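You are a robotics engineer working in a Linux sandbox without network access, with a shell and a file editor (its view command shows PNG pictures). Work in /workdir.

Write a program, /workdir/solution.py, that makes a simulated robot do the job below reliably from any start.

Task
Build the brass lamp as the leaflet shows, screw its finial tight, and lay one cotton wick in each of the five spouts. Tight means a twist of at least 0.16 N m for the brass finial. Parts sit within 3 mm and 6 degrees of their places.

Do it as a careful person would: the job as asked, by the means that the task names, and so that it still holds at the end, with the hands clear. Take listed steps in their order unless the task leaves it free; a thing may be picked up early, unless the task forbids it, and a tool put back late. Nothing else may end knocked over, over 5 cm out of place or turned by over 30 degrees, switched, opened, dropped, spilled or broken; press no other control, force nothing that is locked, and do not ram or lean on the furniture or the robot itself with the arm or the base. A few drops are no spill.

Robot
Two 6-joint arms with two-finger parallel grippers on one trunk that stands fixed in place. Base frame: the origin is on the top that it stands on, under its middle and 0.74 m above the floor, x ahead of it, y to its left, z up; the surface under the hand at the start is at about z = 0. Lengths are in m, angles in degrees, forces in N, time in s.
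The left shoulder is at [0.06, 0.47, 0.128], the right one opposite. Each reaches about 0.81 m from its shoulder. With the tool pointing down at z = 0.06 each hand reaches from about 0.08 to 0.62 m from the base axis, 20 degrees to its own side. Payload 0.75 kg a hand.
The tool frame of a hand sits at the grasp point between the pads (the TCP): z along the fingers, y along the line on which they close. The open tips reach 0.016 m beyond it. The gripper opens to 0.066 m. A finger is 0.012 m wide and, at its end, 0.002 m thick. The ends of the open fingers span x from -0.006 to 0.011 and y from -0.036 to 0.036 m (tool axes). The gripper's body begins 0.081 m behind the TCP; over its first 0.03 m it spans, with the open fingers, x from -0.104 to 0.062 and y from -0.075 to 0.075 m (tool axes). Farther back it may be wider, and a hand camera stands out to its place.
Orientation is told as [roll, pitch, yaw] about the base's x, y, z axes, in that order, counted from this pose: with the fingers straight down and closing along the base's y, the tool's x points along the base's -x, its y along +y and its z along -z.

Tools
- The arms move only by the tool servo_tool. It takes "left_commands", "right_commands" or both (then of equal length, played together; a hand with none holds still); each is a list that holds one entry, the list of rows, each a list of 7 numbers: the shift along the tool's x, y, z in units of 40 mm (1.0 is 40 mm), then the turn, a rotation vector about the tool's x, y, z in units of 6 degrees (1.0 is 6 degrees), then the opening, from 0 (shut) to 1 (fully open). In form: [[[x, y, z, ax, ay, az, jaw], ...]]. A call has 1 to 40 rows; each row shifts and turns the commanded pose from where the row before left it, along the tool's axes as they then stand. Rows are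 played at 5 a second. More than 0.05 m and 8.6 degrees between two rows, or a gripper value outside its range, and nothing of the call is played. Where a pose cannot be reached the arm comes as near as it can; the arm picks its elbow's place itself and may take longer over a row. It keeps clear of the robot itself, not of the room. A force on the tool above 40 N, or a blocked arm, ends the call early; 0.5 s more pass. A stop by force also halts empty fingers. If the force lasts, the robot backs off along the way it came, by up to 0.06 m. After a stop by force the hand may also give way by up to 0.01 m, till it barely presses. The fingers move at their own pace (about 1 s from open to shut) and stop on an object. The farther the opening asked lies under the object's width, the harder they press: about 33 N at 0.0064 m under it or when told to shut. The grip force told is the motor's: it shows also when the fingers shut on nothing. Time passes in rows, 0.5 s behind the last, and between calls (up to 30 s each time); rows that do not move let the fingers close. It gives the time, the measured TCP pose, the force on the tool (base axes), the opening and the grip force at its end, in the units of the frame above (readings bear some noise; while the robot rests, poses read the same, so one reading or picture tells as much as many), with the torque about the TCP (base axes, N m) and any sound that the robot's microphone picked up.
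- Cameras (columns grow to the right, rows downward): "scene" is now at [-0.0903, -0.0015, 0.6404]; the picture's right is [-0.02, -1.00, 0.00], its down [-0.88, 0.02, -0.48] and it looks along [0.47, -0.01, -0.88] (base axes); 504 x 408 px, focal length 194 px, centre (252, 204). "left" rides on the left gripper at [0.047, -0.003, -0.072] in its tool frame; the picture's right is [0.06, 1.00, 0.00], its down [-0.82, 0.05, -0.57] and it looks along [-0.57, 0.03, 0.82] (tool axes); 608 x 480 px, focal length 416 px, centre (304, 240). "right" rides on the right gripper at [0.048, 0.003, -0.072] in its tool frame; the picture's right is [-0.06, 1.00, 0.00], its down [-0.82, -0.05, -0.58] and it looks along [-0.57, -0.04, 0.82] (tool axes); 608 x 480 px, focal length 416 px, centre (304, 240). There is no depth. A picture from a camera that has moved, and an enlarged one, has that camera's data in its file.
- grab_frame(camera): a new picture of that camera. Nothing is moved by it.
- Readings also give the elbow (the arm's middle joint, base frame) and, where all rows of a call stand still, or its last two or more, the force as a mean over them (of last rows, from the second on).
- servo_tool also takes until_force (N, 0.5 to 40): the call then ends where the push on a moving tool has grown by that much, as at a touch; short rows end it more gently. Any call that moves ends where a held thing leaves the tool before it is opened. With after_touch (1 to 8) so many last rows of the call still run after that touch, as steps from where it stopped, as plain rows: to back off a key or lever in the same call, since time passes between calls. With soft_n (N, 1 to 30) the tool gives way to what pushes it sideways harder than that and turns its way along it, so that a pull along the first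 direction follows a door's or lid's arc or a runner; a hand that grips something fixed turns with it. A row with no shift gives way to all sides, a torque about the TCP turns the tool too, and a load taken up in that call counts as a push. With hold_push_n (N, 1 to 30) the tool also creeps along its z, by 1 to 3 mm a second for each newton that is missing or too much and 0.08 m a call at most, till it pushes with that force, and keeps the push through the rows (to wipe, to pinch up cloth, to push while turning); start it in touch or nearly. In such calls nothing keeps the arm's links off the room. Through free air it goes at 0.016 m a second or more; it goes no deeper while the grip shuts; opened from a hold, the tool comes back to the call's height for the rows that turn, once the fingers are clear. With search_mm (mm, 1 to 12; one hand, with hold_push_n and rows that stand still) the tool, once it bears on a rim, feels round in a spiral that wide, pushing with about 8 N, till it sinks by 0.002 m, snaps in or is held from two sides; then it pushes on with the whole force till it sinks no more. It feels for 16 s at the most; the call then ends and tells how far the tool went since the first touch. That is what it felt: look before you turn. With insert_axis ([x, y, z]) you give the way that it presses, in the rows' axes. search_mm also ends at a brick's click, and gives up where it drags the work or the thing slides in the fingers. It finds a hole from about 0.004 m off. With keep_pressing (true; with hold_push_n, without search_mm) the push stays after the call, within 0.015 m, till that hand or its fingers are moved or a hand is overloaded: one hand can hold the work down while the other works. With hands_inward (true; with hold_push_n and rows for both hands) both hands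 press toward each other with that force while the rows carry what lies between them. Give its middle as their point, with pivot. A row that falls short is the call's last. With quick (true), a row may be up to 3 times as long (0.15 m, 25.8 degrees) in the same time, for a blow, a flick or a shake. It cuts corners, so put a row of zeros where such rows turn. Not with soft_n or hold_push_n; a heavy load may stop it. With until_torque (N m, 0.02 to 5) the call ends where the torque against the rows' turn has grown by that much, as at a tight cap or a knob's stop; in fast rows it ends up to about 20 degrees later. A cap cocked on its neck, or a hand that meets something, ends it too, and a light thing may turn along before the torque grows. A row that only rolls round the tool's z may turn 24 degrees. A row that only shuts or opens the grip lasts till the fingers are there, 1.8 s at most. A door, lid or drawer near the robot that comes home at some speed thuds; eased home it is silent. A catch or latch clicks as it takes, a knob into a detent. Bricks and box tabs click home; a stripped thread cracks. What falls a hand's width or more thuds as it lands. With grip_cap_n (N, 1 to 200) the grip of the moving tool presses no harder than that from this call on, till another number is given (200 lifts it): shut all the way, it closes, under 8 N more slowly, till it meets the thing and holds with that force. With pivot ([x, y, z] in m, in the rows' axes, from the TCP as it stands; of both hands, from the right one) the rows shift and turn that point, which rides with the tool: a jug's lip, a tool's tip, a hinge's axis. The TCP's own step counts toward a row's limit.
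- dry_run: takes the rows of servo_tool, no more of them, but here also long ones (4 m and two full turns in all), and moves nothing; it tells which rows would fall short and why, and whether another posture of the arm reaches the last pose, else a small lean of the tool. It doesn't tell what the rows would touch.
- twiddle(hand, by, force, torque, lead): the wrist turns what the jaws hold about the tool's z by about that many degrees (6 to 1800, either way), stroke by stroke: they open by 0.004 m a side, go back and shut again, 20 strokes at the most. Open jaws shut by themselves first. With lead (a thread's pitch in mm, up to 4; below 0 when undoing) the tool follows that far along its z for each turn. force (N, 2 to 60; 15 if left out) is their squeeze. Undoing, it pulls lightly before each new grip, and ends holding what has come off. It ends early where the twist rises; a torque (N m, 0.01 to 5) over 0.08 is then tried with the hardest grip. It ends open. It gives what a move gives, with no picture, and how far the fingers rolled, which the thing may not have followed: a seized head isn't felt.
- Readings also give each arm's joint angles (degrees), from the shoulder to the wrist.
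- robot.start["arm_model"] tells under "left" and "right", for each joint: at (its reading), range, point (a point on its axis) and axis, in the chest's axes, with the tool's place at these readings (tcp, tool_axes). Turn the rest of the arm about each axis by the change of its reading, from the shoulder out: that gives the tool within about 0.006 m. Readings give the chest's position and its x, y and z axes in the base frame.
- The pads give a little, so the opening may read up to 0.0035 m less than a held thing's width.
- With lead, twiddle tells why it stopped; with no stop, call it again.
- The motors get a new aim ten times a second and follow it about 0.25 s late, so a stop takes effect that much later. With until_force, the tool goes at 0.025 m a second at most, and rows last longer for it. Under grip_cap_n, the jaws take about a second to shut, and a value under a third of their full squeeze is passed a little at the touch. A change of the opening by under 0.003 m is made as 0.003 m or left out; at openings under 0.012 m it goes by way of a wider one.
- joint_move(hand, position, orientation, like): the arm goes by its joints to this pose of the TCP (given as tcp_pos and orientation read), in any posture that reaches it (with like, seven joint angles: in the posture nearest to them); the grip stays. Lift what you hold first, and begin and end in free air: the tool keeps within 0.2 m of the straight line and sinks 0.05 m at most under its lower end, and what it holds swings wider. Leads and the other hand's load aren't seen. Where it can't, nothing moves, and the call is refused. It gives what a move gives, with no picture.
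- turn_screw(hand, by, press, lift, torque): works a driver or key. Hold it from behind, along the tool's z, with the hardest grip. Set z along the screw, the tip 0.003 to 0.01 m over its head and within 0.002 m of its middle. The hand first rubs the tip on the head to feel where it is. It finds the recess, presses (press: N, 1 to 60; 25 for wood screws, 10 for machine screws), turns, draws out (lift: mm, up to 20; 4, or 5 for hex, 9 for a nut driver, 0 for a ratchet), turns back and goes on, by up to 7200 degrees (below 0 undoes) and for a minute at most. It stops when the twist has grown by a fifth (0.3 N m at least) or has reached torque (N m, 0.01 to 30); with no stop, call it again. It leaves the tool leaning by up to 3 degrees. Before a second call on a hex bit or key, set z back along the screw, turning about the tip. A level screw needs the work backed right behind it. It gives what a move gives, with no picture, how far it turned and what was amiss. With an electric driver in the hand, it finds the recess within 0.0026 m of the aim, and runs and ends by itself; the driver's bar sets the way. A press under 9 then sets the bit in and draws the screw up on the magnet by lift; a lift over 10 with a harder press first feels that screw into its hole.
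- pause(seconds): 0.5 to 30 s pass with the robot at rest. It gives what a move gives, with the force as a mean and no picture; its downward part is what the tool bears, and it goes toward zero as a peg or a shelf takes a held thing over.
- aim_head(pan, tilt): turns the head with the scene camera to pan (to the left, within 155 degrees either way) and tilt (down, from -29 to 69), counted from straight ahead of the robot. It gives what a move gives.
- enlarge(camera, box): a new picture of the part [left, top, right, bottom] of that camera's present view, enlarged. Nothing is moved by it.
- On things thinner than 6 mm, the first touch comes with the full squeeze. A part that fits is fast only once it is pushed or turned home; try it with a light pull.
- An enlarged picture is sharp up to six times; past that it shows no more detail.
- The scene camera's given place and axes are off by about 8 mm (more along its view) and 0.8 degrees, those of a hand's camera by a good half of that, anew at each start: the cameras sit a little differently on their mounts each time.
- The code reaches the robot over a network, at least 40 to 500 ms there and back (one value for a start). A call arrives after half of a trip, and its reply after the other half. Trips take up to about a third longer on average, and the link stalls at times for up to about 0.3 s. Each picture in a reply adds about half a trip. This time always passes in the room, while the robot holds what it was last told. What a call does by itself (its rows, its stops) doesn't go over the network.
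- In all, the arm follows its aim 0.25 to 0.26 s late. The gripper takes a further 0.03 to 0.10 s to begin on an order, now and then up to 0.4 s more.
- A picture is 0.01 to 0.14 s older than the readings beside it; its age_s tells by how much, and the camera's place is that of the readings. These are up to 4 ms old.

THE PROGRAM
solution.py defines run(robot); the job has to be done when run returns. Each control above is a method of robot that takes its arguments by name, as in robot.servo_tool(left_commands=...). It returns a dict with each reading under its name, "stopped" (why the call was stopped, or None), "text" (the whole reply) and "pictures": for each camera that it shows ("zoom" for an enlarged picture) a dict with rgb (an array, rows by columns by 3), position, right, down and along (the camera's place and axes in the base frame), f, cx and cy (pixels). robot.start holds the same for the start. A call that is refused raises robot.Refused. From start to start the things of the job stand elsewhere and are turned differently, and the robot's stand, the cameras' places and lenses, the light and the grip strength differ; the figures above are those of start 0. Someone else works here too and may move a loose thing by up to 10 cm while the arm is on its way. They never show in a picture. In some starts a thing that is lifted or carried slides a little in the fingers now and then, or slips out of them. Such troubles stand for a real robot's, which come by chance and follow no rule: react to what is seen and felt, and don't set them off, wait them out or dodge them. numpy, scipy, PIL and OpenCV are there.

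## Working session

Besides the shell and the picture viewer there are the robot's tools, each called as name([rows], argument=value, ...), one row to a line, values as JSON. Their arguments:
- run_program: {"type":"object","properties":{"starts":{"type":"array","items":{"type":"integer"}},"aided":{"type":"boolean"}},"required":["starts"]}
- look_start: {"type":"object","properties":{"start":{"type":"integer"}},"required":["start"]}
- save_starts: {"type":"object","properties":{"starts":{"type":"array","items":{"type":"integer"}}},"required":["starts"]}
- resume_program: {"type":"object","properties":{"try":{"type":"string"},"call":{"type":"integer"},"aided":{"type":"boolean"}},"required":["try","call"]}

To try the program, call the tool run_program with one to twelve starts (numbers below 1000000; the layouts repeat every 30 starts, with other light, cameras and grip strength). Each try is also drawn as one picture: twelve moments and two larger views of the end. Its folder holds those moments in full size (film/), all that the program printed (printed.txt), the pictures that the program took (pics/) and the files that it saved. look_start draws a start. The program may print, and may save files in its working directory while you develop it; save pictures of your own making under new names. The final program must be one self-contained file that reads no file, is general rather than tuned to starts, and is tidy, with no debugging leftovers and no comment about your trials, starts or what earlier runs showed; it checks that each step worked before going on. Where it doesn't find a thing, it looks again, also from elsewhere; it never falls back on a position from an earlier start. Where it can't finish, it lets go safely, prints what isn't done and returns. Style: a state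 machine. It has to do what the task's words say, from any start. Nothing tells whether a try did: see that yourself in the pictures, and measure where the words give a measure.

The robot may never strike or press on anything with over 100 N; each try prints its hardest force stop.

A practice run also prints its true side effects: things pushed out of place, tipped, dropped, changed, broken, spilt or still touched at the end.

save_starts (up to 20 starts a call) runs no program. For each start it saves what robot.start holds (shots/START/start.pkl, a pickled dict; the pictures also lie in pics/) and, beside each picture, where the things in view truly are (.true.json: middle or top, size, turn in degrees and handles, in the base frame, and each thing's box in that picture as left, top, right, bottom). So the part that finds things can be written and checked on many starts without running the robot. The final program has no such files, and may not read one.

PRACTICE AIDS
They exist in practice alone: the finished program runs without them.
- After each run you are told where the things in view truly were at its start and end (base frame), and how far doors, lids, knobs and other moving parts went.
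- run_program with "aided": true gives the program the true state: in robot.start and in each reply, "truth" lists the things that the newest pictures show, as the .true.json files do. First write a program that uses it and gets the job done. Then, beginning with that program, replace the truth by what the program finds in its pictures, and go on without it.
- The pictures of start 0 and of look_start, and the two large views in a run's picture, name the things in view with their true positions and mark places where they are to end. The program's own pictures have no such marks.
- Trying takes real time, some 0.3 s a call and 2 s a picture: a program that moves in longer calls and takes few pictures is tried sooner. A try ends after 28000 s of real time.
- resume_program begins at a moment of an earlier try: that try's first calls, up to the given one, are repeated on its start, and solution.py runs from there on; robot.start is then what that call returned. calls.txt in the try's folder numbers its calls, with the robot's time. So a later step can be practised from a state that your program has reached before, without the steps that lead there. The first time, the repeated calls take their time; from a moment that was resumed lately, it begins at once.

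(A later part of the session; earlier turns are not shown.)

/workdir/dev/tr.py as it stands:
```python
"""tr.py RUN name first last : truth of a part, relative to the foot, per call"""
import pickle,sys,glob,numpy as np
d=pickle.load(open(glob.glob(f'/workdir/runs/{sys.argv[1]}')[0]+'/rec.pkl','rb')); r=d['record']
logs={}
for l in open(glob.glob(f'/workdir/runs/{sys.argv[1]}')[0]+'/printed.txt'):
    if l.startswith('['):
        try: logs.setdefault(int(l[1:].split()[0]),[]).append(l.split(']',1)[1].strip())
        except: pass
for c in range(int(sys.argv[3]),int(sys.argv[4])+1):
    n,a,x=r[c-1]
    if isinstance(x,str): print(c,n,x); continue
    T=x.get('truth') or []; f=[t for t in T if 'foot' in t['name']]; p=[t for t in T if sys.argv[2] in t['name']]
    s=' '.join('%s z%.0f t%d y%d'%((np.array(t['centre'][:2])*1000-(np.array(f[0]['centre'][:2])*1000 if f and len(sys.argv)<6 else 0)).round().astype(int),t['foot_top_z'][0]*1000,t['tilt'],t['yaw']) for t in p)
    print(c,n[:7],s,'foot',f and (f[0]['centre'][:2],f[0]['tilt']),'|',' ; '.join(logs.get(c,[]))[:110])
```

View /workdir/pics/a.png

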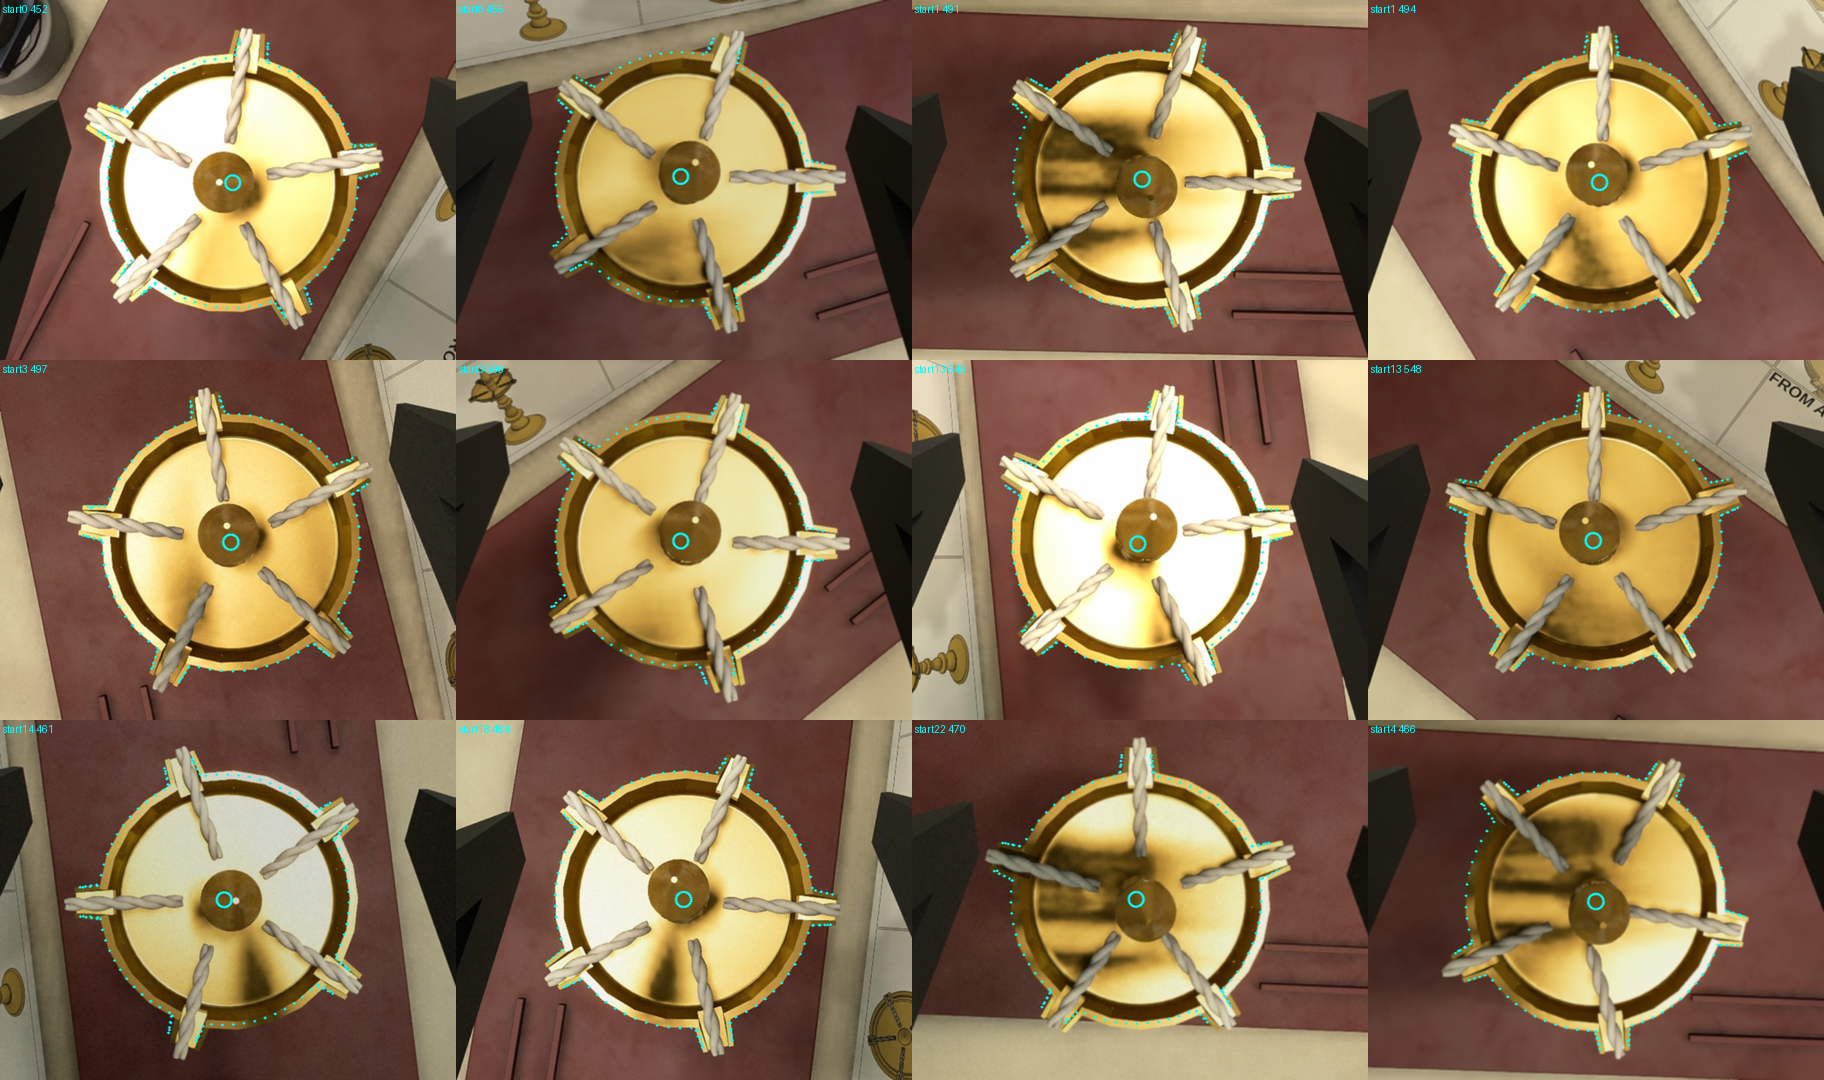

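```bash
cd /workdir; sed -n 198,226p runs/016_start7/printed.txt | cut -c1-200; python dev/tr.py 016_start7 dish 212 226 abs | cut -c1-170; echo; sed -n 205,312p runs/016_start27/printed.txt | cut -c1-190
```

```text
[212   424] seated 0.84 119 [-0.63 -0.2  -0.02]
[212   424] STATE choose
[212   424] plan oil dish thread right 0.55 tilt 33.46 goal [0. 0. 1.] [ 62.  38.  73. -25.  87. -18.] [ 64.  27.  59. -19.  72. -93.]
[212   424] STATE pick
[214   433] close look 0.85 [-2.77 -0.4  -1.01] [0.44 0.42 0.36]
[216   438]      settle [-1.32  0.46  0.65]
[217   439] closed 3.40 4.00 32.90
[219   441] in hand 0.87 0.87 52 [ 1.15 -2.31 -2.24] [3.2  0.34 1.16] 3.40
[219   441] STATE thread
[221   449]    TEXT servo_tool ['heard: thud', 'stopped in row 15 (right hand): the held thing left the tool; the commanded pose is now the measured one']
Setback: the right arm was stopped: stopped in row 15 (right hand): the held thing left the tool; the commanded pose is now the measured one
[221   449] STATE recover
[225   455] STATE check_rod
[228   463] seated 0.14 118 [ 0.17  0.5  -0.07]
[231   470] seated 0.06 127 [ 2.36 -0.75  0.34]
[231   470] STATE survey
[236   476] foot again 0.68 62 [-0.9  -0.38 -0.09]
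[236   476]    foot [383.96  56.86  28.  ] 0.00 0.00
[236   476]    oil dish [342.55 -70.48  30.63] 179.86 0.69
[236   476]    top sleeve [185.59 170.77   8.8 ] 0.04 1.00
[236   476]    finial [259.53 -14.89  23.78] 90.30 0.97
[236   476]    wick [ 275.64 -118.37   23.2 ] 90.00 0.00
[236   476]    wick [ 276.02 -153.69   23.2 ] 90.00 0.00
[236   476]    wick [ 276.08 -189.04   23.2 ] 90.00 0.00
[236   476] STATE calibrate_arms
[236   476] STATE choose
Setback: neither hand can take the oil dish
[236   476] STATE recover
[238   481] STATE survey
212 enlarge [ 405 -106] z12 t0 y-80 foot ([0.376, 0.078], 0) | seated 0.84 119 [-0.63 -0.2  -0.02] ; STATE choose ; plan oil dish thread right 0.55 tilt 33.46 goal [0. 0.
213 servo_t [ 405 -106] z12 t0 y-80 foot ([0.376, 0.078], 0) | 
214 enlarge [ 405 -106] z12 t0 y-80 foot ([0.376, 0.078], 0) | close look 0.85 [-2.77 -0.4  -1.01] [0.44 0.42 0.36]
215 servo_t [ 405 -106] z12 t0 y-80 foot ([0.376, 0.078], 0) | 
216 servo_t [ 405 -106] z12 t0 y-80 foot ([0.376, 0.078], 0) | settle [-1.32  0.46  0.65]
217 servo_t [ 404 -106] z8 t4 y-80 foot ([0.376, 0.078], 0) | closed 3.40 4.00 32.90
218 servo_t [ 404 -107] z46 t4 y-80 foot ([0.376, 0.078], 0) | 
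219 enlarge [ 404 -107] z46 t4 y-80 foot ([0.376, 0.078], 0) | in hand 0.87 0.87 52 [ 1.15 -2.31 -2.24] [3.2  0.34 1.16] 3.40 ; STATE thread
220 servo_t [ 405 -106] z48 t4 y-80 foot ([0.376, 0.078], 0) | 
221 servo_t [336 -50] z10 t173 y-13 foot ([0.376, 0.078], 0) | TEXT servo_tool ['heard: thud', 'stopped in row 15 (right hand): the held thing left the tool; the commande
222 pause [336 -50] z10 t173 y-13 foot ([0.376, 0.078], 0) | 
223 pause [336 -50] z10 t173 y-13 foot ([0.376, 0.078], 0) | 
224 joint_m [336 -50] z10 t173 y-13 foot ([0.376, 0.078], 0) | 
225 servo_t [336 -50] z10 t173 y-13 foot ([0.376, 0.078], 0) | STATE check_rod
226 servo_t [336 -50] z10 t173 y-13 foot ([0.376, 0.078], 0) | 

[226   458] STATE choose
[226   458] plan top sleeve set_down left 1.51 tilt 100.00 goal [  45.12  122.49 -176.49] [-92.  18. 108.  16.  54. -98.] [-50.  12. 114.  12.  45. -39.]
[226   458] STATE pick
[228   471] close look 0.94 [ 0.12 -0.5   1.41] [-0.    0.17  0.79]
[230   475]      settle [-0.33 -0.32  0.49]
[231   476] closed 22.10 23.00 21.10
[233   478] in hand 0.77 0.77 82 [ 0.37 -0.12 -0.49] [-0.07  0.11 -0.41] 22.10
[233   478] STATE set_down
[235   486] in hand 0.60 0.60 83 [-0.4   0.24  0.2 ] [-0.04 -0.11 -0.23] 22.10
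[239   493] STATE choose
[239   493] plan top sleeve thread left 2.36 tilt 120.00 goal [ 0.  0. 19.] [-58.   7. 129.  49.  28. 101.] [-40.  15.  90. -56.  84. 105.]
[239   493] STATE pick
[242   508] close look 0.97 [ 0.44 -0.59  0.53] [ 0.01  0.03 -0.21]
[244   513]      settle [-0.92 -0.38 -0.25]
[245   514] closed 22.10 23.00 21.10
[247   516] in hand 0.85 0.85 46 [ 0.75  0.1  -0.5 ] [-0.01  0.13  0.01] 22.10
[247   516] STATE thread
[249   524] in hand 0.82 0.83 46 [ 0.04 -0.12  0.37] [-0.01  0.09  0.02] 22.10
[250   531]      settle [-16.34  -6.54  19.88]
[251   533]      settle [-16.4   -6.54  19.94]
[252   535]    TEXT servo_tool ['stopped in row 6 (left hand): the force on the tool passed its limit at 41 N (the readings are from after the stop); the commanded pose is now the measured o
Setback: the left arm was stopped: stopped in row 6 (left hand): the force on the tool passed its limit at 41 N (the readings are from after the stop); the commanded pose is now the measured
[252   535] STATE recover
[254   537] STATE put_back
[258   553] STATE recover
[260   555] STATE survey
[265   564] foot again 0.75 65 [ 0.77  0.43 -0.1 ]
[265   564]    foot [288.96  70.6   28.  ] 0.00 0.00
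[265   564]    top sleeve [341.49 184.76  23.46] 89.91 0.81
[265   564]    finial [141.31 135.79  29.11] 79.99 0.79
[265   564]    wick [179.44 -35.95  23.2 ] 90.00 0.00
[265   564]    wick [179.77 -70.99  23.2 ] 90.00 0.00
[265   564]    wick [ 180.1  -106.03   23.2 ] 90.00 0.00
[265   564]    wick [ 180.44 -141.12   23.2 ] 90.00 0.00
[265   564]    wick [ 180.91 -176.07   23.2 ] 90.00 0.00
[265   564] STATE calibrate_arms
[265   564] STATE choose
[265   564] plan top sleeve thread left 2.48 tilt 135.00 goal [ 0.  0. 19.] [-65.   9. 136.  92.  32.  54.] [-68.  -7. 110.  25.  34. -29.]
[265   564] STATE pick
[267   575] close look 0.83 [ 1.14 -0.73  0.96] [-0.04 -0.15  0.11]
[269   579]      settle [-1.31  0.32 -0.17]
[270   580] closed 22.10 23.00 21.20
[272   582] in hand 0.79 0.79 82 [ 0.43 -0.16  0.16] [-0.04  0.06  0.04] 22.10
[272   582] STATE thread
[274   591] in hand 0.74 0.74 82 [-0.07  0.1  -0.21] [-0.04 -0.02  0.04] 22.10
Setback: the left arm can't go straight there
[274   591] STATE recover
[275   593] STATE put_back
[279   608] STATE recover
[281   611] STATE survey
[286   619] foot again 0.75 64 [ 0.07 -0.12 -0.11]
[286   619]    foot [289.03  70.48  28.  ] 0.00 0.00
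[286   619]    top sleeve [341.27 185.22  23.45] 89.90 0.84
[286   619]    finial [141.32 135.69  28.99] 80.20 0.79
[286   619]    wick [179.44 -35.95  23.2 ] 90.00 0.00
[286   619]    wick [179.71 -70.98  23.2 ] 90.00 0.00
[286   619]    wick [ 180.07 -106.05   23.2 ] 90.00 0.00
[286   619]    wick [ 180.44 -141.11   23.2 ] 90.00 0.00
[286   619]    wick [ 180.84 -176.11   23.2 ] 90.00 0.00
[286   619] STATE calibrate_arms
[286   619] STATE choose
[286   619] plan top sleeve thread left 2.42 tilt 135.00 goal [ 0.  0. 19.] [-65.   9. 136.  91.  33.  54.] [-55.  -5. 109. -26.  39.  45.]
[286   619] STATE pick
[288   630] close look 0.79 [ 0.8  -0.69  0.76] [-0.04 -0.16 -0.5 ]
[290   634]      settle [-1.28  0.22 -0.38]
[291   636] closed 22.10 23.00 20.40
[293   638] in hand 0.83 0.83 82 [ 0.65 -0.08  0.06] [ 0.08  0.04 -0.08] 22.10
[293   638] STATE thread
[295   647] in hand 0.74 0.73 82 [-0.31 -0.02  0.03] [-0.04  0.05  0.04] 22.10
Setback: the left arm can't go straight there
[295   647] STATE recover
[296   648] STATE put_back
[300   664] STATE recover
[302   666] STATE survey
[307   674] foot again 0.75 63 [ 0.    0.02 -0.11]
[307   674]    foot [289.03  70.5   28.  ] 0.00 0.00
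[307   674]    top sleeve [341.51 184.62  23.46] 89.90 0.83
[307   674]    finial [141.31 135.65  29.34] 79.24 0.78
[307   674]    wick [179.44 -35.93  23.2 ] 90.00 0.00
[307   674]    wick [179.77 -71.01  23.2 ] 90.00 0.00
[307   674]    wick [ 180.07 -106.01   23.2 ] 90.00 0.00
[307   674]    wick [ 180.44 -141.11   23.2 ] 90.00 0.00
[307   674]    wick [ 180.73 -176.1    23.2 ] 90.00 0.00
[307   674] STATE calibrate_arms
[307   674] STATE choose
[307   674] plan top sleeve thread left 2.71 tilt 135.00 goal [ 0.  0. 19.] [-65.   9. 136.  91.  33.  54.] [-78.   1. 101.  48.  58. -74.]
[307   674] STATE pick
[309   685] close look 0.80 [ 0.87 -0.79  1.01] [-0.04 -0.14 -0.43]
[311   689]      settle [ 0.04  0.98 -0.1 ]
[312   690] closed 22.10 23.00 20.90
[314   692] in hand 0.79 0.79 81 [ 0.22 -0.09  0.55] [ 0.01  0.19 -0.  ] 22.10
[314   692] STATE thread
[316   702] in hand 0.73 0.73 80 [ 0.17 -0.2  -0.31] [-0.03  0.    0.03] 22.10
[317   709]      settle [3.65 6.29 9.39]
[318   711]      settle [3.67 6.21 9.07]
[319   712]      settle [3.73 5.22 8.64]
[320   712]   sight left sup 0.86 n 81 rod 5.90 0.102 miss -8.74 (model -2.84) lean -0.2 (-0.2) dz 0.0 [-1.    0.06]
[322   717]   sight right sup 0.84 n 80 rod 3.50 0.082 miss 2.12 (model 10.34) lean 0.7 (0.9) dz -0.4 [0.88 0.47]
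[322   717] aligned [-4.77 15.03  0.  ] (array([-0.21,  0.98,  0.  ]), 0.0006302549738789184) lean [0.05 1.42]
[323   720]      settle [ 2.01 -1.66 -4.27]
[324   721]      settle [-0.28 -0.84 -3.02]
[325   722]      settle [-0.1  -0.69 -2.64]
[326   724]   down to -6.5 [1.43 1.84 2.16] [-2.4, 10.1, 10.7]
[327   725]   down to -10.0 [3.   2.66 2.47] [-1.2, 10.4, 8.5]
[329   728]    TEXT servo_tool ['heard: thud']
[330   728] seated 0.08 86 [-1.83 -0.25  0.27]
[330   728] STATE check_rod
Setback: the left arm finds no free way
```

```bash
cd /workdir; python - <<'E'
import pickle,numpy as np
np.set_printoptions(precision=1,suppress=True,linewidth=200)
d=pickle.load(open('runs/016_start27/rec.pkl','rb')); r=d['record']
for c in list(range(247,256))+list(range(314,332)):
    n,a,x=r[c-1]
    if isinstance(x,str): print(c,n,x); continue
    T=x.get('truth') or []; f=[t for t in T if 'foot' in t['name']]; s=[t for t in T if 'sleeve' in t['name']]
    rows=(a.get('left_commands') or a.get('right_commands') or [[]])[0]
    print(c,n[:6],'L' if 'left_commands' in a else 'R' if 'right_commands' in a else a.get('camera',''),len(rows),np.array(x.get('left_tcp_pos',[0]))*1000,x.get('left_orientation'),x.get('left_joint angles'),x.get('left_contact_force'),f and (f[0]['centre'][:2],f[0]['tilt']),s and (s[0]['centre'],s[0]['tilt']), [l[:150] for l in x['text'].split('\n') if 'short' in l or 'near' in l or 'clear' in l])
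E
cat src/c_arm.py
```

```text
247 enlarg left 0 [0] None None None ([0.279, 0.072], 0) ([0.332, 0.191, 0.062], 90) []
248 servo_ L 28 [275.8  76.1 236.6] [-0.3, -55.5, -131.8] [39.8, 13.9, 0.0, 86.7, 55.6, 85.9, -99.9] [-6.3, 6.3, -4.1] ([0.279, 0.072], 0) ([0.278, 0.072, 0.238], 0) []
249 enlarg left 0 [0] None None None ([0.279, 0.072], 0) ([0.278, 0.072, 0.238], 0) []
250 servo_ L 29 [240.7  46.8 267.5] [173.0, 56.1, 17.2] [86.5, 40.9, 0.0, 81.0, -111.5, 123.9, -66.8] [-10.3, -9.4, 19.0] ([0.279, 0.072], 0) ([0.264, 0.066, 0.26], 44) []
251 servo_ L 7 [240.6  46.8 267.5] [173.2, 55.9, 17.3] [86.4, 40.9, 0.0, 81.2, -111.8, 123.9, -66.8] [-16.0, -13.1, 30.1] ([0.28, 0.072], 0) ([0.264, 0.066, 0.26], 44) []
252 servo_ L 7 [241.   46.8 267.6] [173.2, 55.8, 17.2] [86.4, 40.9, 0.0, 81.3, -111.9, 123.9, -66.8] [-0.4, -0.7, 0.3] ([0.28, 0.072], 0) ([0.264, 0.066, 0.26], 44) []
253 pause  0 [240.9  46.8 267.7] [173.2, 55.8, 17.2] [86.4, 40.9, 0.0, 81.3, -111.9, 123.9, -66.8] [0.4, 0.5, -0.4] ([0.28, 0.072], 0) ([0.264, 0.066, 0.26], 44) []
254 joint_  0 [240.8  46.7 268. ] [173.2, 55.7, 17.1] [86.4, 40.9, 0.0, 81.3, -112.0, 124.0, -66.8] [0.2, -0.2, -1.4] ([0.28, 0.072], 0) ([0.264, 0.066, 0.26], 44) []
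255 servo_ L 34 [323.2 181.5  75.3] [-3.3, 32.3, 158.9] [58.6, 1.6, 0.0, 125.9, -40.7, 34.8, -111.2] [0.3, -2.3, 3.4] ([0.28, 0.072], 0) ([0.325, 0.192, 0.061], 47) []
314 enlarg left 0 [0] None None None ([0.28, 0.072], 0) ([0.333, 0.186, 0.063], 90) []
315 servo_ L 33 [275.2  64.9 260.8] [3.2, -48.7, -24.3] [78.2, 0.8, 0.0, 95.9, -46.3, 62.0, 70.1] [0.6, 1.6, 1.7] ([0.28, 0.072], 0) ([0.282, 0.072, 0.238], 180) []
316 enlarg left 0 [0] None None None ([0.28, 0.072], 0) ([0.282, 0.072, 0.238], 180) []
317 servo_ L 30 [258.5  70.8 242.3] [-177.6, 44.9, -92.6] [50.5, 28.0, 0.0, 123.7, 146.9, 112.9, 19.1] [0.9, 9.9, 10.8] ([0.262, 0.032], 0) ([0.282, 0.077, 0.258], 1) []
318 servo_ L 4 [258.5  70.7 242. ] [-177.8, 44.9, -92.7] [50.6, 28.0, 0.0, 123.8, 147.0, 112.9, 19.1] [2.5, 12.4, 13.5] ([0.262, 0.032], 0) ([0.282, 0.077, 0.257], 1) []
319 servo_ L 4 [258.5  69.7 241.6] [-178.0, 45.0, -92.8] [50.7, 28.0, 0.0, 123.8, 147.2, 112.7, 19.2] [2.0, 14.8, 15.4] ([0.262, 0.031], 0) ([0.282, 0.076, 0.257], 1) []
320 enlarg left 0 [0] None None None ([0.262, 0.031], 0) ([0.282, 0.076, 0.257], 1) []
321 servo_ R 18 [258.6  69.3 241. ] [-178.2, 45.3, -92.8] [50.8, 28.0, 0.0, 123.9, 147.4, 112.5, 19.1] [1.2, 12.6, 16.3] ([0.262, 0.03], 0) ([0.282, 0.076, 0.256], 1) []
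322 enlarg right 0 [0] None None None ([0.262, 0.03], 0) ([0.282, 0.076, 0.256], 1) []
323 servo_ L 6 [252.2  78.8 223.2] [-177.2, 46.7, -91.0] [50.3, 29.2, 0.0, 126.9, 145.9, 114.7, 15.5] [4.5, 0.9, 7.1] ([0.262, 0.03], 0) ([0.276, 0.085, 0.238], 1) []
324 servo_ L 3 [250.   79.8 224.4] [-177.2, 46.8, -91.7] [50.2, 28.9, 0.0, 127.2, 145.3, 114.7, 15.8] [5.5, -1.1, -4.0] ([0.261, 0.03], 0) ([0.274, 0.085, 0.239], 1) []
325 servo_ L 3 [250.2  79.9 224.8] [-178.3, 46.7, -93.0] [50.2, 28.9, 0.0, 127.2, 145.4, 114.7, 16.8] [0.7, 3.9, -3.8] ([0.261, 0.03], 0) ([0.274, 0.085, 0.24], 1) []
326 servo_ L 4 [251.9  82.4 218.2] [-177.7, 45.9, -91.8] [50.1, 30.5, 0.0, 126.9, 145.5, 116.6, 15.3] [-2.4, 10.1, 10.7] ([0.261, 0.03], 0) ([0.275, 0.088, 0.233], 0) []
327 servo_ L 3 [253.5  83.1 215.1] [-177.5, 45.5, -90.8] [50.2, 31.3, 0.0, 126.7, 146.0, 117.4, 14.5] [-1.2, 10.4, 8.5] ([0.261, 0.029], 0) ([0.277, 0.089, 0.23], 0) []
328 servo_ L 2 [250.2  81.3 213.3] [-178.4, 45.5, -92.6] [50.6, 31.6, 0.0, 126.7, 145.9, 117.5, 15.3] [-1.2, 10.7, 7.3] ([0.261, 0.029], 0) ([0.273, 0.094, 0.217], 17) []
329 servo_ L 4 [246.1 108.9 183.6] [-179.5, 46.3, -94.3] [47.6, 35.7, 0.0, 130.6, 140.2, 123.8, 11.6] [2.1, -2.0, 1.5] ([0.261, 0.029], 0) ([0.188, 0.117, 0.023], 90) []
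330 enlarg left 0 [0] None None None ([0.261, 0.029], 0) ([0.174, 0.131, 0.023], 90) []
331 pause  0 [246.2 110.  181.5] [180.0, 46.6, -94.6] [47.4, 35.9, 0.0, 131.0, 140.1, 123.9, 11.6] [-0.4, -0.4, 2.1] ([0.261, 0.029], 0) ([0.174, 0.131, 0.023], 90) []
# ---------------------------------------------------------------------------- the arms

FULL_OPENING = 0.066
FINGERTIP = np.array([3.1, 0, 16]) * MM
# Corners of a finger as the hand camera sees it, in tool axes with y from the pad outward.
FINGER = np.array([[15.9, 17.6, -20], [8.4, 0.9, 17.3], [7.5, 0.1, 15.9], [-1.3, 0.1, 16],
                   [-13.7, 3.5, -20]]) * MM


class Linkage:
    """An arm's nominal kinematics. Joints: waist, shoulder, elbow, forearm, wrist, hand."""

    def __init__(self, model, chest):
        joints = [0, 1, 3, 4, 5, 6]
        at = np.radians(model["at"])[joints]
        points = np.array(model["point"])[joints] + chest
        axes = np.array(model["axis"])[joints]
        self.shoulder, elbow, wrist = points[1], points[2], points[4]
        self.lengths = norm(np.diff([self.shoulder, elbow, wrist, model["tcp"] + chest], axis=0))
        self.signs = np.sign([axes[0] @ UP, 1, 1, axes[3] @ (wrist - elbow), 1,
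                              axes[5] @ model["tool_axes"][2]])
        upper = elbow - self.shoulder
        self.crank = math.atan2(upper @ heading(at[0] * self.signs[0]), upper[2]) - at[1]
        self.limits = np.sort(np.radians(model["range"])[joints] * self.signs[:, None], 1)
        self.limits[2] = self.crank + 4 * DEG, min(159 * DEG, self.limits[2, 1])
        self.limits[4, 0] = 7 * DEG

    def chain(self, q):
        """The elbow, the wrist, the tool's pose and the forearm's and wrist's axes."""
        waist = turn(UP, q[..., 0])
        elbow = self.shoulder + self.lengths[0] * (waist @ turn(Y, q[..., 1] + self.crank))[..., 2]
        forearm = waist @ turn(Y, q[..., 1] + q[..., 2]) @ turn(UP, q[..., 3])
        wrist = elbow + self.lengths[1] * forearm[..., 2]
        R = forearm @ turn(Y, q[..., 4]) @ turn(UP, q[..., 5])
        return elbow, wrist, Pose(wrist + self.lengths[2] * R[..., 2], R), forearm

    def forward(self, q):
        return self.chain(q)[2]

    def inverse(self, pose):
        """Joint angles with the elbow up; not a number where the pose is out of reach."""
        a, b, c = self.lengths
        reach = pose.p - c * pose.axis - self.shoulder
        waist = np.arctan2(reach[..., 1], reach[..., 0])
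        span = np.where(norm(reach) < a + b + 1 * MM, np.minimum(norm(reach), a + b - 1e-9), np.nan)
        lean = np.arctan2(norm(reach[..., :2]), reach[..., 2])
        with np.errstate(invalid="ignore"):
            upper = lean - np.arccos((a * a + span * span - b * b) / (2 * a * span))
            fore = lean + np.arccos((b * b + span * span - a * a) / (2 * b * span))
        R = turn(Y, -fore) @ turn(UP, -waist) @ pose.R
        shoulder = upper - self.crank
        return np.stack([waist, shoulder, fore - shoulder, np.arctan2(R[..., 1, 2], R[..., 0, 2]),
                         np.arccos(np.clip(R[..., 2, 2], -1, 1)),
                         np.arctan2(R[..., 2, 1], -R[..., 2, 0])], -1)

    def allows(self, q, margin=1 * DEG):
        """Within the joints' ranges, and clear of folding up and of a straight elbow or wrist."""
        return np.all((q > self.limits[:, 0] + margin) & (q < self.limits[:, 1] - margin), -1)

    def weight_torques(self, q, load):
        """The torque of the links' weight and a load (kg) about each joint."""
        elbow, wrist, tool, forearm = self.chain(q)
        lumps = ((elbow, 0.8), (wrist, 0.95), (tool.p, 0.33 + load))
        side = heading(q[..., 0] + math.pi / 2)
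        joints = ((self.shoulder, side), (elbow, side), (wrist, forearm[..., 2]),
                  (wrist, forearm[..., 1]))
        torques = np.zeros(np.shape(q))
        for joint, (point, axis) in enumerate(joints, 1):
            for place, mass in lumps:
                if joint == 1 or place is not elbow:
                    torques[..., joint] += np.sum(np.cross(place - point, -9.8 * mass * UP) * axis, -1)
        return torques


class Calibration:
    """Joint offsets and the true places of an arm's base and camera, from sightings."""
    DOUBT = np.concatenate([np.array([1.0, 0.5, 0.5, 2.5, 2.0, 1.2]) * DEG,
                            [0.012, 0.012, 0.0015], np.array([0.35, 0.35, 1.0]) * DEG,
                            [0.005, 0.004, 0.005], np.array([0.5, 0.5, 0.7]) * DEG])

    def __init__(self, linkage, mount):
        self.linkage, self.told_mount = linkage, mount
        self.sightings, self.finger_sightings = [], []
        self.set(np.zeros(18))

    def set(self, values):
        self.values, self.offsets = values, values[:6]
        pivot = Pose(self.linkage.shoulder, np.eye(3))
        self.base = pivot.nudged(values[6:12]) @ pivot.inverse()
        self.mount = self.told_mount.nudged(values[12:])

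    def tool(self, q):
        return self.base @ self.linkage.forward(q + self.offsets)

    def joints(self, pose):
        return self.linkage.inverse(self.base.inverse() @ pose) - self.offsets

    def camera(self, q):
        return self.tool(q) @ self.mount

    @staticmethod
    def sighting(picture, fit):
        """The camera pose that a fit found, and weights for departures from it."""
        values, vectors = np.linalg.eigh(fit.information + np.eye(6))
        root = np.sqrt(np.maximum(values, 1))
        pose = corrected_camera(picture, fit)
        return pose.p, pose.R, root[:, None] * vectors.T, vectors.T @ fit.pull / root

    def add_board(self, q, picture, fit):
        self.sightings.append((q, *self.sighting(picture, fit)))

    def add_fingers(self, picture, fit):
        self.finger_sightings.append(self.sighting(picture, fit))

    def solve(self):
        """Refits the values; returns each board sighting's misfit in standard deviations."""
        boards = [np.array(column) for column in zip(*self.sightings)]
        fingers = [np.array(column) for column in zip(*self.finger_sightings)]

        def misfit(camera, p, R, weights, pull):
            return (weights @ camera.minus(Pose(p, R))[..., None])[..., 0] + pull

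        def residuals(scaled):
            self.set(scaled * self.DOUBT)
            parts = [scaled]
            if fingers:
                parts.append(misfit(self.mount, *fingers).ravel() / math.sqrt(len(fingers[0])))
            if boards:
                parts.append(misfit(self.camera(boards[0]), *boards[1:]).ravel())
            return np.concatenate(parts)

        result = least_squares(residuals, self.values / self.DOUBT, loss="soft_l1", f_scale=2,
                               max_nfev=25, ftol=1e-4)
        self.set(result.x * self.DOUBT)
        return norm(misfit(self.camera(boards[0]), *boards[1:])) if boards else np.zeros(0)


def finger_outline(picture, tool, width):
    eye = tool.inverse().at(picture.pose.p)
    for side in (-1, 1):
        corners = (FINGER + [0, width / 2, 0]) * [1, side, 1]
        for a, b, outward in ((0, 1, X + side * Y), (2, 3, UP - side * Y), (3, 4, -X - side * Y)):
            along = corners[b] - corners[a]
            points = corners[a] + np.outer(np.linspace(0.12, 0.88, 6 if a == 2 else 14), along)
            yield tool.apply(points), sight_normals(eye, points, along, outward) @ tool.R.T, finger_edge


class Arm:
    """One arm, driven joint by joint so that sag and friction can be allowed for.

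    A joint rests anywhere in a band about its command. The band's two ends are predicted
    from the weight on the joint; the command itself is tracked from call to call.
    """
    SAG = np.array([0, 0.19, 0.12, 0.95, 0.42, 0]) * DEG
    DRAG = np.array([0, 0.09, 0, 0, 0, 0]) * DEG
    STICK = np.array([0.13, 0.53, 0.41, 0.08, 0.18, 0.14]) * DEG

    def __init__(self, robot, name):
        self.robot, self.name = robot, name
        start = robot.start
        self.linkage = Linkage(start["arm_model"][name], np.array(start["chest position"]))
        self.side = np.sign(self.linkage.shoulder[1])
        self.held = None
        self.calibrated = self.parking = False
        self.bias = np.zeros(3)  # where this arm finds the rod, less where the head sees it
        self.shunned = []  # postures that have given trouble
        self.read(start)
        self.jaw = self.width
        self.lose_track()
        self.calibration = Calibration(
            self.linkage, self.told.inverse() @ Picture(start["pictures"][name]).told)

    def read(self, reply):
        roll, pitch, yaw = np.radians(reply[self.name + "_orientation"])
        self.told = Pose(np.array(reply[self.name + "_tcp_pos"], float),
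                         turn(UP, yaw) @ turn(Y, pitch) @ turn(X, roll) @ FINGERS_DOWN)
        self.q = self.linkage.inverse(self.told)
        self.width = reply[self.name + "_width"]
        self.reply = reply

    @property
    def pose(self):
        return self.calibration.tool(self.q)

    @property
    def load_pose(self):
        return self.pose @ self.held.pose

    def joints(self, pose):
        return self.calibration.joints(pose)

    def band(self, q):
        """Joint angle minus command for a joint that last moved up, and down."""
        torque = self.linkage.weight_torques(q, self.held.shape.mass if self.held else 0.0)
        friction = self.STICK + self.DRAG * np.abs(torque)
        return self.SAG * torque - friction, self.SAG * torque + friction

    def lose_track(self):
        """Guesses the command after a call that has changed it in its own way."""
        self.command, self.tracked = self.q - np.mean(self.band(self.q), 0), False

    def jump(self, q):
        """Goes there by joint_move, after which the command is known exactly."""
        self.command = q - np.mean(self.band(q), 0)
        goal = self.linkage.forward(self.command)
        R = goal.R @ FINGERS_DOWN
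        angles = math.atan2(R[2, 1], R[2, 2]), -math.asin(R[2, 0]), math.atan2(R[1, 0], R[0, 0])
        self.read(self.robot.joint_move(
            hand=self.name, position=goal.p.tolist(), orientation=np.degrees(angles).tolist(),
            like=np.degrees(np.insert(q * self.linkage.signs, 2, 0)).tolist()))
        self.tracked = True

    def commands_for(self, path):
        """Joint commands that lead the joints from where they are along this path."""
        low, high = self.band(path)
        lag, before, commands = self.q - self.command, self.q, []
        for q, up, down in zip(path, low, high):
            moving = ramp(np.abs(q - before), 0.01 * DEG, 0.04 * DEG)
            lag = lag + moving * (np.where(q > before, up, down) - lag)
            commands.append(q - lag)
            before = q
        return np.array(commands)

    def rows_for(self, commands, quick):
        """servo_tool rows for these commands."""
        commands = np.vstack([self.command, commands])
        while True:
            poses = self.linkage.forward(commands)
            steps = poses[:-1].inverse() @ poses[1:]
            spins = rotation_vector(steps.R)
            long = np.nonzero((norm(steps.p) > 0.049) | (norm(spins) > (25 if quick else 8.5) * DEG))[0]
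            if len(long) == 0:
                break
            commands = np.insert(commands, long + 1, (commands[long] + commands[long + 1]) / 2, 0)
        jaw = np.full((len(spins), 1), np.clip(self.jaw / FULL_OPENING, 0, 1))
        return np.hstack([steps.p / 0.04, spins / (6 * DEG), jaw])

    def learn(self, before, commands):
        """Corrects the tracked command by where the joints have stopped after these commands."""
        expected = before
        for command, low, high in zip(commands, *self.band(commands)):
            expected = np.clip(expected, command + low, command + high)
        self.command = self.command + 0.35 * np.clip(self.q - expected, -2 * DEG, 2 * DEG)

    def timed(self, waypoints, speed=0.04):
        """One set of joint angles per row along the waypoints, easing in and out."""
        corners = np.vstack([self.q, waypoints])
        shares = np.linspace(0, 1, 9)[1:, None, None]
        dense = corners[:-1] + shares * np.diff(corners, axis=0)
        dense = np.vstack([self.q, dense.swapaxes(0, 1).reshape(-1, 6)])
        poses = self.linkage.forward(dense)
        steps = poses[1:].minus(poses[:-1])
        rows = np.maximum(norm(steps[:, :3]) / speed, norm(steps[:, 3:]) / (7 * DEG))
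        rows = np.maximum(rows, np.abs(np.diff(dense, axis=0)).max(1) / (10 * DEG))
        done = np.concatenate([[0], np.cumsum(rows + 1e-9)])
        count = math.ceil(done[-1] + (1.2 if speed * done[-1] > 0.012 else 0))
        pace = np.minimum(np.minimum(np.arange(count) + 0.7, count - np.arange(count) - 0.55), 1.4)
        marks = np.cumsum(pace) / pace.sum() * done[-1]
        return np.column_stack([np.interp(marks, done, column) for column in dense.T])

    def send(self, rows, **options):
        reply = self.robot.servo_tool(**{self.name + "_commands": [np.asarray(rows).tolist()]}, **options)
        self.read(reply)
        if reply["stopped"]:
            self.lose_track()
            raise Stopped(f"the {self.name} arm was stopped: {reply['stopped']}")

    def follow(self, path, still=0, touching=False, **options):
        """Plays one set of joint angles per row, then some rows that stand still."""
        if not self.linkage.allows(path, 0).all() or np.abs(np.diff(path, axis=0)).max(initial=0) > 1:
            raise Setback(f"the {self.name} arm can't follow that path")
        before, commands = self.q, self.commands_for(path)
        rows = self.rows_for(np.vstack([commands] + [commands[-1]] * still), options.get("quick"))
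        for first in range(0, len(rows), 40):
            self.send(rows[first:first + 40], **options)
        self.command = commands[-1]
        keep(kind="move", arm=self.name, before=before, path=path, q=self.q, command=self.command, held=self.held and self.held.shape.name, still=still, learning=not touching, force=self.reply[self.name + "_contact_force"])  # dev
        if not touching:
            self.learn(before, commands)

    def line(self, start, goal):
        """Joint angles along a straight line of the tool."""
        twist = goal.minus(start)
        count = 1 + int(max(norm(twist[:3]) / 0.008, norm(twist[3:]) / (4 * DEG)))
        twists = np.outer(np.arange(1, count + 1) / count, twist)
        path = self.joints(start.nudged(twists))
        if not self.linkage.allows(path).all():
            raise Setback(f"the {self.name} arm can't go straight there")
        return path

    def glide(self, goal, speed=0.012, still=0, touching=False):
        """Moves the tool straight to the goal; speed is the distance per row."""
        self.follow(self.timed(self.line(self.pose, goal), speed), still, touching)

    def settle(self, goal, tolerance, point=FINGERTIP, tries=5):
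        """Glides there and corrects till a point of the tool is close enough; returns its miss."""
        for _ in range(tries):
            self.glide(goal, speed=0.008, still=2)
            miss = self.pose.at(point) - goal.at(point)
            log("     settle", miss / MM)  # dev
            if norm(miss / tolerance) < 1:
                break
        return norm(miss)

    def set_jaw(self, width, rows=1, **options):
        self.jaw = width
        self.send([[0.0] * 6 + [float(np.clip(width / FULL_OPENING, 0, 1))]] * rows, **options)
```

View /workdir/runs/016_start27/film.png

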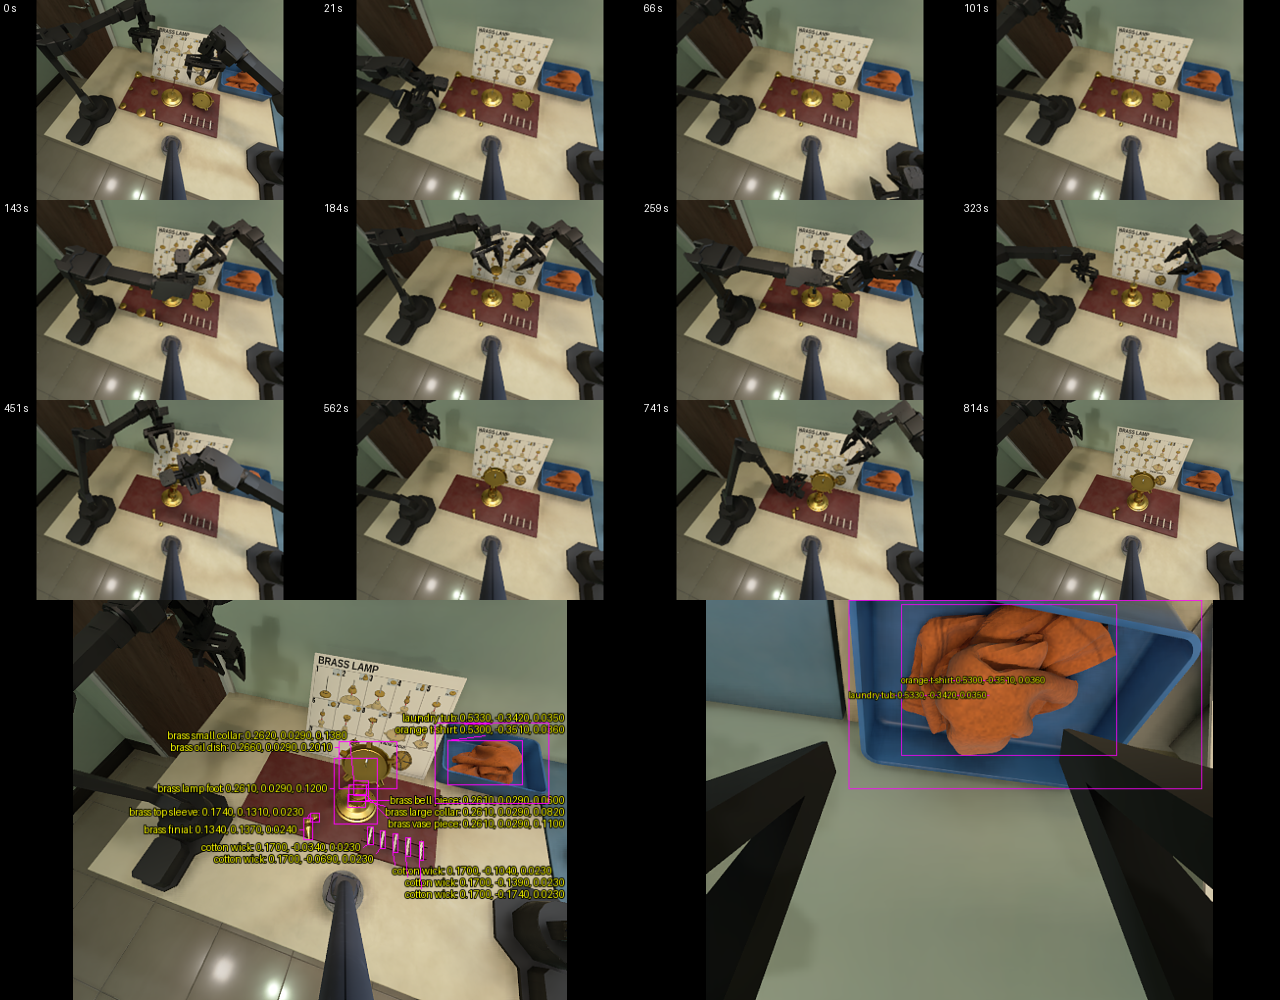

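```bash
cd /workdir; echo "--14"; sed -n 311,340p runs/016_start14/printed.txt | cut -c1-190; echo "--22"; sed -n 319,348p runs/016_start22/printed.txt | cut -c1-190; echo "--5"; sed -n 205,280p runs/016_start5/printed.txt | cut -c1-190
```

```text
--14
[356   713] twists [0.05, 0.03, -0.02, 0.05, 0.22, 0.42] True
[357   715] STATE choose
[357   715] STATE find_dish
[360   723] foot again 0.83 63 [ 0.77 -2.12 -0.12]
[361   723] dish from the head [0.3  0.29 0.3  0.35 0.36 0.7  0.7  0.69 0.3  0.29 0.26 0.27] [-1.3  -1.69 -0.34] [ 0.83 -0.32 -0.21]
[361   723] STATE choose
[361   723] plan wick lay_wick left 1.73 tilt 95.00 goal [ 29.08  65.   214.23] [-72.  40.  66.  -3.  77. 111.] [-54.  16.  71.   7.  97.  62.]
[361   723] STATE pick
[363   735] close look [-2.94  0.62  0.  ] 0.21
[365   739]      settle [ 0.94 -0.38 -0.51]
[366   740] closed 5.90 6.40 33.10
[367   742] STATE lay_wick
[369   748] dish 0.50 64 [-0.94  0.72 -1.12] [-0.24 -0.5  -0.79] [ 0.71 -0.81  0.  ]
[370   750]      settle [-0.55 -0.28  1.06]
[371   752]      settle [-0.3   0.31  1.45]
[372   753]      settle [ 0.06  0.92 -1.05]
[373   754]      settle [ 0.22 -0.12 -0.64]
[376   758] STATE choose
[376   758] plan wick lay_wick left 2.34 tilt 80.00 goal [-14.84  13.41 205.2 ] [-77.  46.  55.  12.  77. -77.] [-57.  10.  78.   2.  93. -14.]
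[376   758] STATE pick
[378   765] close look [  3.12 -33.99   0.  ] 0.37
[378   765] close look [2.27 1.01 0.  ] 0.35
[380   769]      settle [-0.59  0.01 -1.16]
[381   770]      settle [0.34 0.3  0.17]
[382   772]    TEXT servo_tool ['stopped in row 1 (left hand): the force on the tool passed its limit at 40 N (the readings are from after the stop); the commanded pose is now the measured o
Setback: the left arm was stopped: stopped in row 1 (left hand): the force on the tool passed its limit at 40 N (the readings are from after the stop); the commanded pose is now the measured
[382   772] STATE recover
[387   778] STATE survey
[392   786] foot again 0.78 62 [-0.08 -0.04 -0.07]
[392   786]    foot [316.15 114.31  28.  ] 0.00 0.00
--22
[364   832] twists [0.06, 0.01, 0.03, 0.11, 0.19, 0.37] True
[365   834] STATE choose
[365   834] STATE find_dish
[368   842] foot again 0.89 63 [-0.47 -0.76 -0.14]
[369   842] dish from the head [0.26 0.29 0.3  0.29 0.32 0.61 0.61 0.61 0.33 0.3  0.23 0.24] [ 0.18  0.55 -0.18] [ 0.05  0.34 -0.28]
[369   842] STATE choose
[369   842] plan wick lay_wick left 2.02 tilt 90.00 goal [ 17.45  69.04 214.23] [-69.  41.  64.  -1.  73. 110.] [-54.  19.  66.   7. 100.  51.]
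[369   842] STATE pick
[371   856] close look [ 0.05 -0.19  0.  ] 0.12
[373   861]      settle [-0.62  1.   -1.74]
[374   863]      settle [ 0.67 -2.38  2.7 ]
[375   864]      settle [ 0.52  2.64 -4.2 ]
[376   866]      settle [1.02 0.35 2.12]
[377   868]      settle [-2.11  2.37 -4.13]
Setback: the fingers don't get round the wick
[377   868] STATE recover
[380   873] STATE survey
[385   883] foot again 0.78 63 [ 0.03 -0.1  -0.09]
[385   883]    foot [323.43 107.1   28.  ] 0.00 0.00
[385   883]    wick [257.91 -22.8   23.2 ] 90.00 0.00
[385   883]    wick [258.13 -57.89  23.2 ] 90.00 0.00
[385   883]    wick [258.4  -92.97  23.2 ] 90.00 0.00
[385   883]    wick [ 258.65 -128.01   23.2 ] 90.00 0.00
[385   883]    wick [ 259.07 -163.03   23.2 ] 90.00 0.00
[385   883] STATE calibrate_arms
[385   883] STATE choose
[385   883] STATE find_dish
[386   883] foot again 0.91 63 [ 0.04  0.07 -0.15]
[387   883] dish from the head [0.25 0.28 0.3  0.3  0.32 0.61 0.62 0.62 0.34 0.32 0.24 0.26] [ 0.27  0.56 -0.32] [ 0.06  0.34 -0.04]
[387   883] STATE choose
--5
[222   396]   down to -6.5 [0.22 0.02 0.88] [7.0, -9.8, 1.7]
[223   397]   down to -17.5 [ 0.1  -0.61  0.88] [7.0, -10.5, 3.4]
[224   399]   down to -29.0 [-0.78 -0.15  0.9 ] [6.0, -8.8, 1.1]
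[225   401]   down to -41.0 [-1.08  0.6   2.  ] [-0.1, -1.6, -3.2]
[226   403]   down to -55.0 [-0.38 -0.23 -2.28] [1.2, -2.0, 1.9]
[227   404]   down to -65.0 [ 0.09  0.11 -1.  ] [4.1, -11.0, 0.9]
[230   407] seated 0.69 117 [ 0.16  0.23 -0.19]
[230   407] STATE choose
[230   407] plan oil dish thread right 0.45 tilt 24.97 goal [0. 0. 1.] [ 46.  11. 117. -27.  36. 126.] [ 60.  12.  79. -15.  70. 105.]
[230   407] STATE pick
[232   417] close look 0.90 [-0.69  0.49  1.26] [-0.26 -0.27  0.02]
[234   421]      settle [-0.89  0.14  1.63]
[235   422]      settle [-0.68  0.16  1.54]
[236   423]      settle [0.35 0.26 1.66]
[237   424]      settle [0.77 0.26 1.77]
[238   426]      settle [0.75 0.47 1.16]
[239   427] closed 0.00 4.00 16.90
Setback: the oil dish isn't in the fingers as it should be
[239   427] STATE recover
[243   432] STATE survey
[248   439] foot again 0.72 63 [-0.07  0.11 -0.07]
[248   439]    foot [382.2  -26.13  28.  ] 0.00 0.00
[248   439]    oil dish [ 365.01 -220.62   24.5 ] 0.36 0.98
[248   439]    top sleeve [280.18  -5.29  20.86] 0.07 0.97
[248   439]    finial [198.72  37.94  23.52] 90.54 0.83
[248   439]    wick [ 271.05 -130.33   23.2 ] 90.00 0.00
[248   439]    wick [ 270.76 -165.37   23.2 ] 90.00 0.00
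[248   439]    wick [ 270.46 -200.44   23.2 ] 90.00 0.00
[248   439]    wick [ 269.95 -235.45   23.2 ] 90.00 0.00
[248   439]    wick [ 269.95 -270.49   23.2 ] 90.00 0.00
[248   439] STATE calibrate_arms
[248   439] STATE choose
[248   439] plan oil dish thread right 0.52 tilt 23.00 goal [0. 0. 1.] [ 59.  20. 103. -24.  66.  24.] [ 67.  22.  64. -19.  83. -33.]
[248   439] STATE pick
[250   446] close look 0.90 [-1.21 -1.    1.27] [-0.31 -0.43 -0.6 ]
[252   450]      settle [-0.18  0.05 -0.39]
[253   451] closed 3.60 4.00 21.10
[255   453] in hand 0.93 0.93 42 [ 1.96 -0.63 -3.37] [ 1.81  0.65 -1.66] 3.60
[255   453] STATE thread
[257   458] in hand 0.83 0.83 42 [1.45 0.1  0.33] [-0.02  0.27  0.08] 3.60
[258   460]      settle [ 0.44 -0.17 -4.03]
[259   461]      settle [0.69 1.14 0.3 ]
[261   465]   sight left sup 0.58 n 125 rod -0.80 0.254 miss -2.86 (model -0.51) lean -0.3 (0.1) dz -2.0 [-0.99  0.15]
[263   468]   sight left sup 0.46 n 120 rod -0.40 0.230 miss -3.14 (model -3.08) lean 0.7 (-0.2) dz -1.4 [-0.93 -0.37]
[263   468] aligned [-1.76 -1.41  0.  ] (array([-0.11,  0.99,  0.  ]), 0.0006553011996613558) lean [-0.03 -1.41]
[264   469]      settle [-0.21  0.03  0.22]
[265   471]   down to -6.5 [-0.07  0.19  8.6 ] [4.7, 12.3, 4.5]
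[266   474]   wiggled [-0.38  0.15 -1.9 ] from 2.1
[267   474] in hand 0.81 0.82 46 [ 2.26 -0.66  1.25] [ 0.15  3.27 -0.37] 3.60
[268   475]   down to -6.5 [0.14 0.29 0.47] [5.1, 11.7, 1.8]
[269   477]   down to -17.5 [-0.02 -0.16  0.22] [5.7, 11.5, 1.4]
[270   478]   down to -29.0 [ 0.35 -1.   -0.62] [5.3, 11.6, 0.9]
[271   480]   down to -40.0 [-0.27 -0.34  2.96] [5.8, 10.9, 1.5]
[274   484] seated 0.77 79 [ 1.1  -0.96  3.38]
[274   484] STATE choose
[274   484] plan top sleeve thread right 1.56 tilt 30.00 goal [0. 0. 1.] [ 76.  49.  56. -27.  90. -62.] [  64.   29.   55.  -27.   84. -117.]
[274   484] STATE pick
[276   489] close look 1.07 [ 0.69 -1.05  1.92] [0.4  0.17 1.14]
[278   493]      settle [ 0.31 -0.21 -0.22]
[279   494] closed 21.80 23.00 21.50
[281   496] in hand 0.73 0.75 68 [ 0.47  0.27 -0.21] [-0.51 -0.11 -0.3 ] 21.80
[281   496] STATE thread
[283   501] in hand 0.49 0.07 69 [ 1.64 -0.26 -0.55] [ 2.3  -0.47  1.35] 21.80
[284   503]      settle [ 0.96  1.23 -0.41]
[286   506]   sight left sup 0.59 n 59 rod -0.20 0.283 miss 0.58 (model -0.52) lean 1.0 (0.1) dz -3.9 [-0.95  0.32]
[288   509]   sight left sup 0.19 n 35 rod 0.60 0.252 miss 0.08 (model -0.26) lean -1.3 (0.8) dz -5.1 [-0.98 -0.21]
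[289   509]   sight left sup 0.24 n 36 rod 0.60 0.264 miss -0.40 (model -0.26) lean 7.5 (0.8) dz -4.2 [-0.98 -0.21]
[290   509]   sight left sup 0.26 n 37 rod 0.60 0.265 miss -0.13 (model -0.26) lean 1.1 (0.8) dz -5.7 [-0.98 -0.21]
Setback: the top sleeve and the rod aren't seen well enough
[290   509] STATE recover
[292   512] STATE put_back
[297   524] STATE recover
[299   527] STATE survey
[304   536] foot again 0.73 63 [ 0.07 -0.03 -0.07]
[304   536]    foot [382.27 -26.17  28.  ] 0.00 0.00
[304   536]    top sleeve [279.71  -5.43  20.87] 0.08 0.98
```

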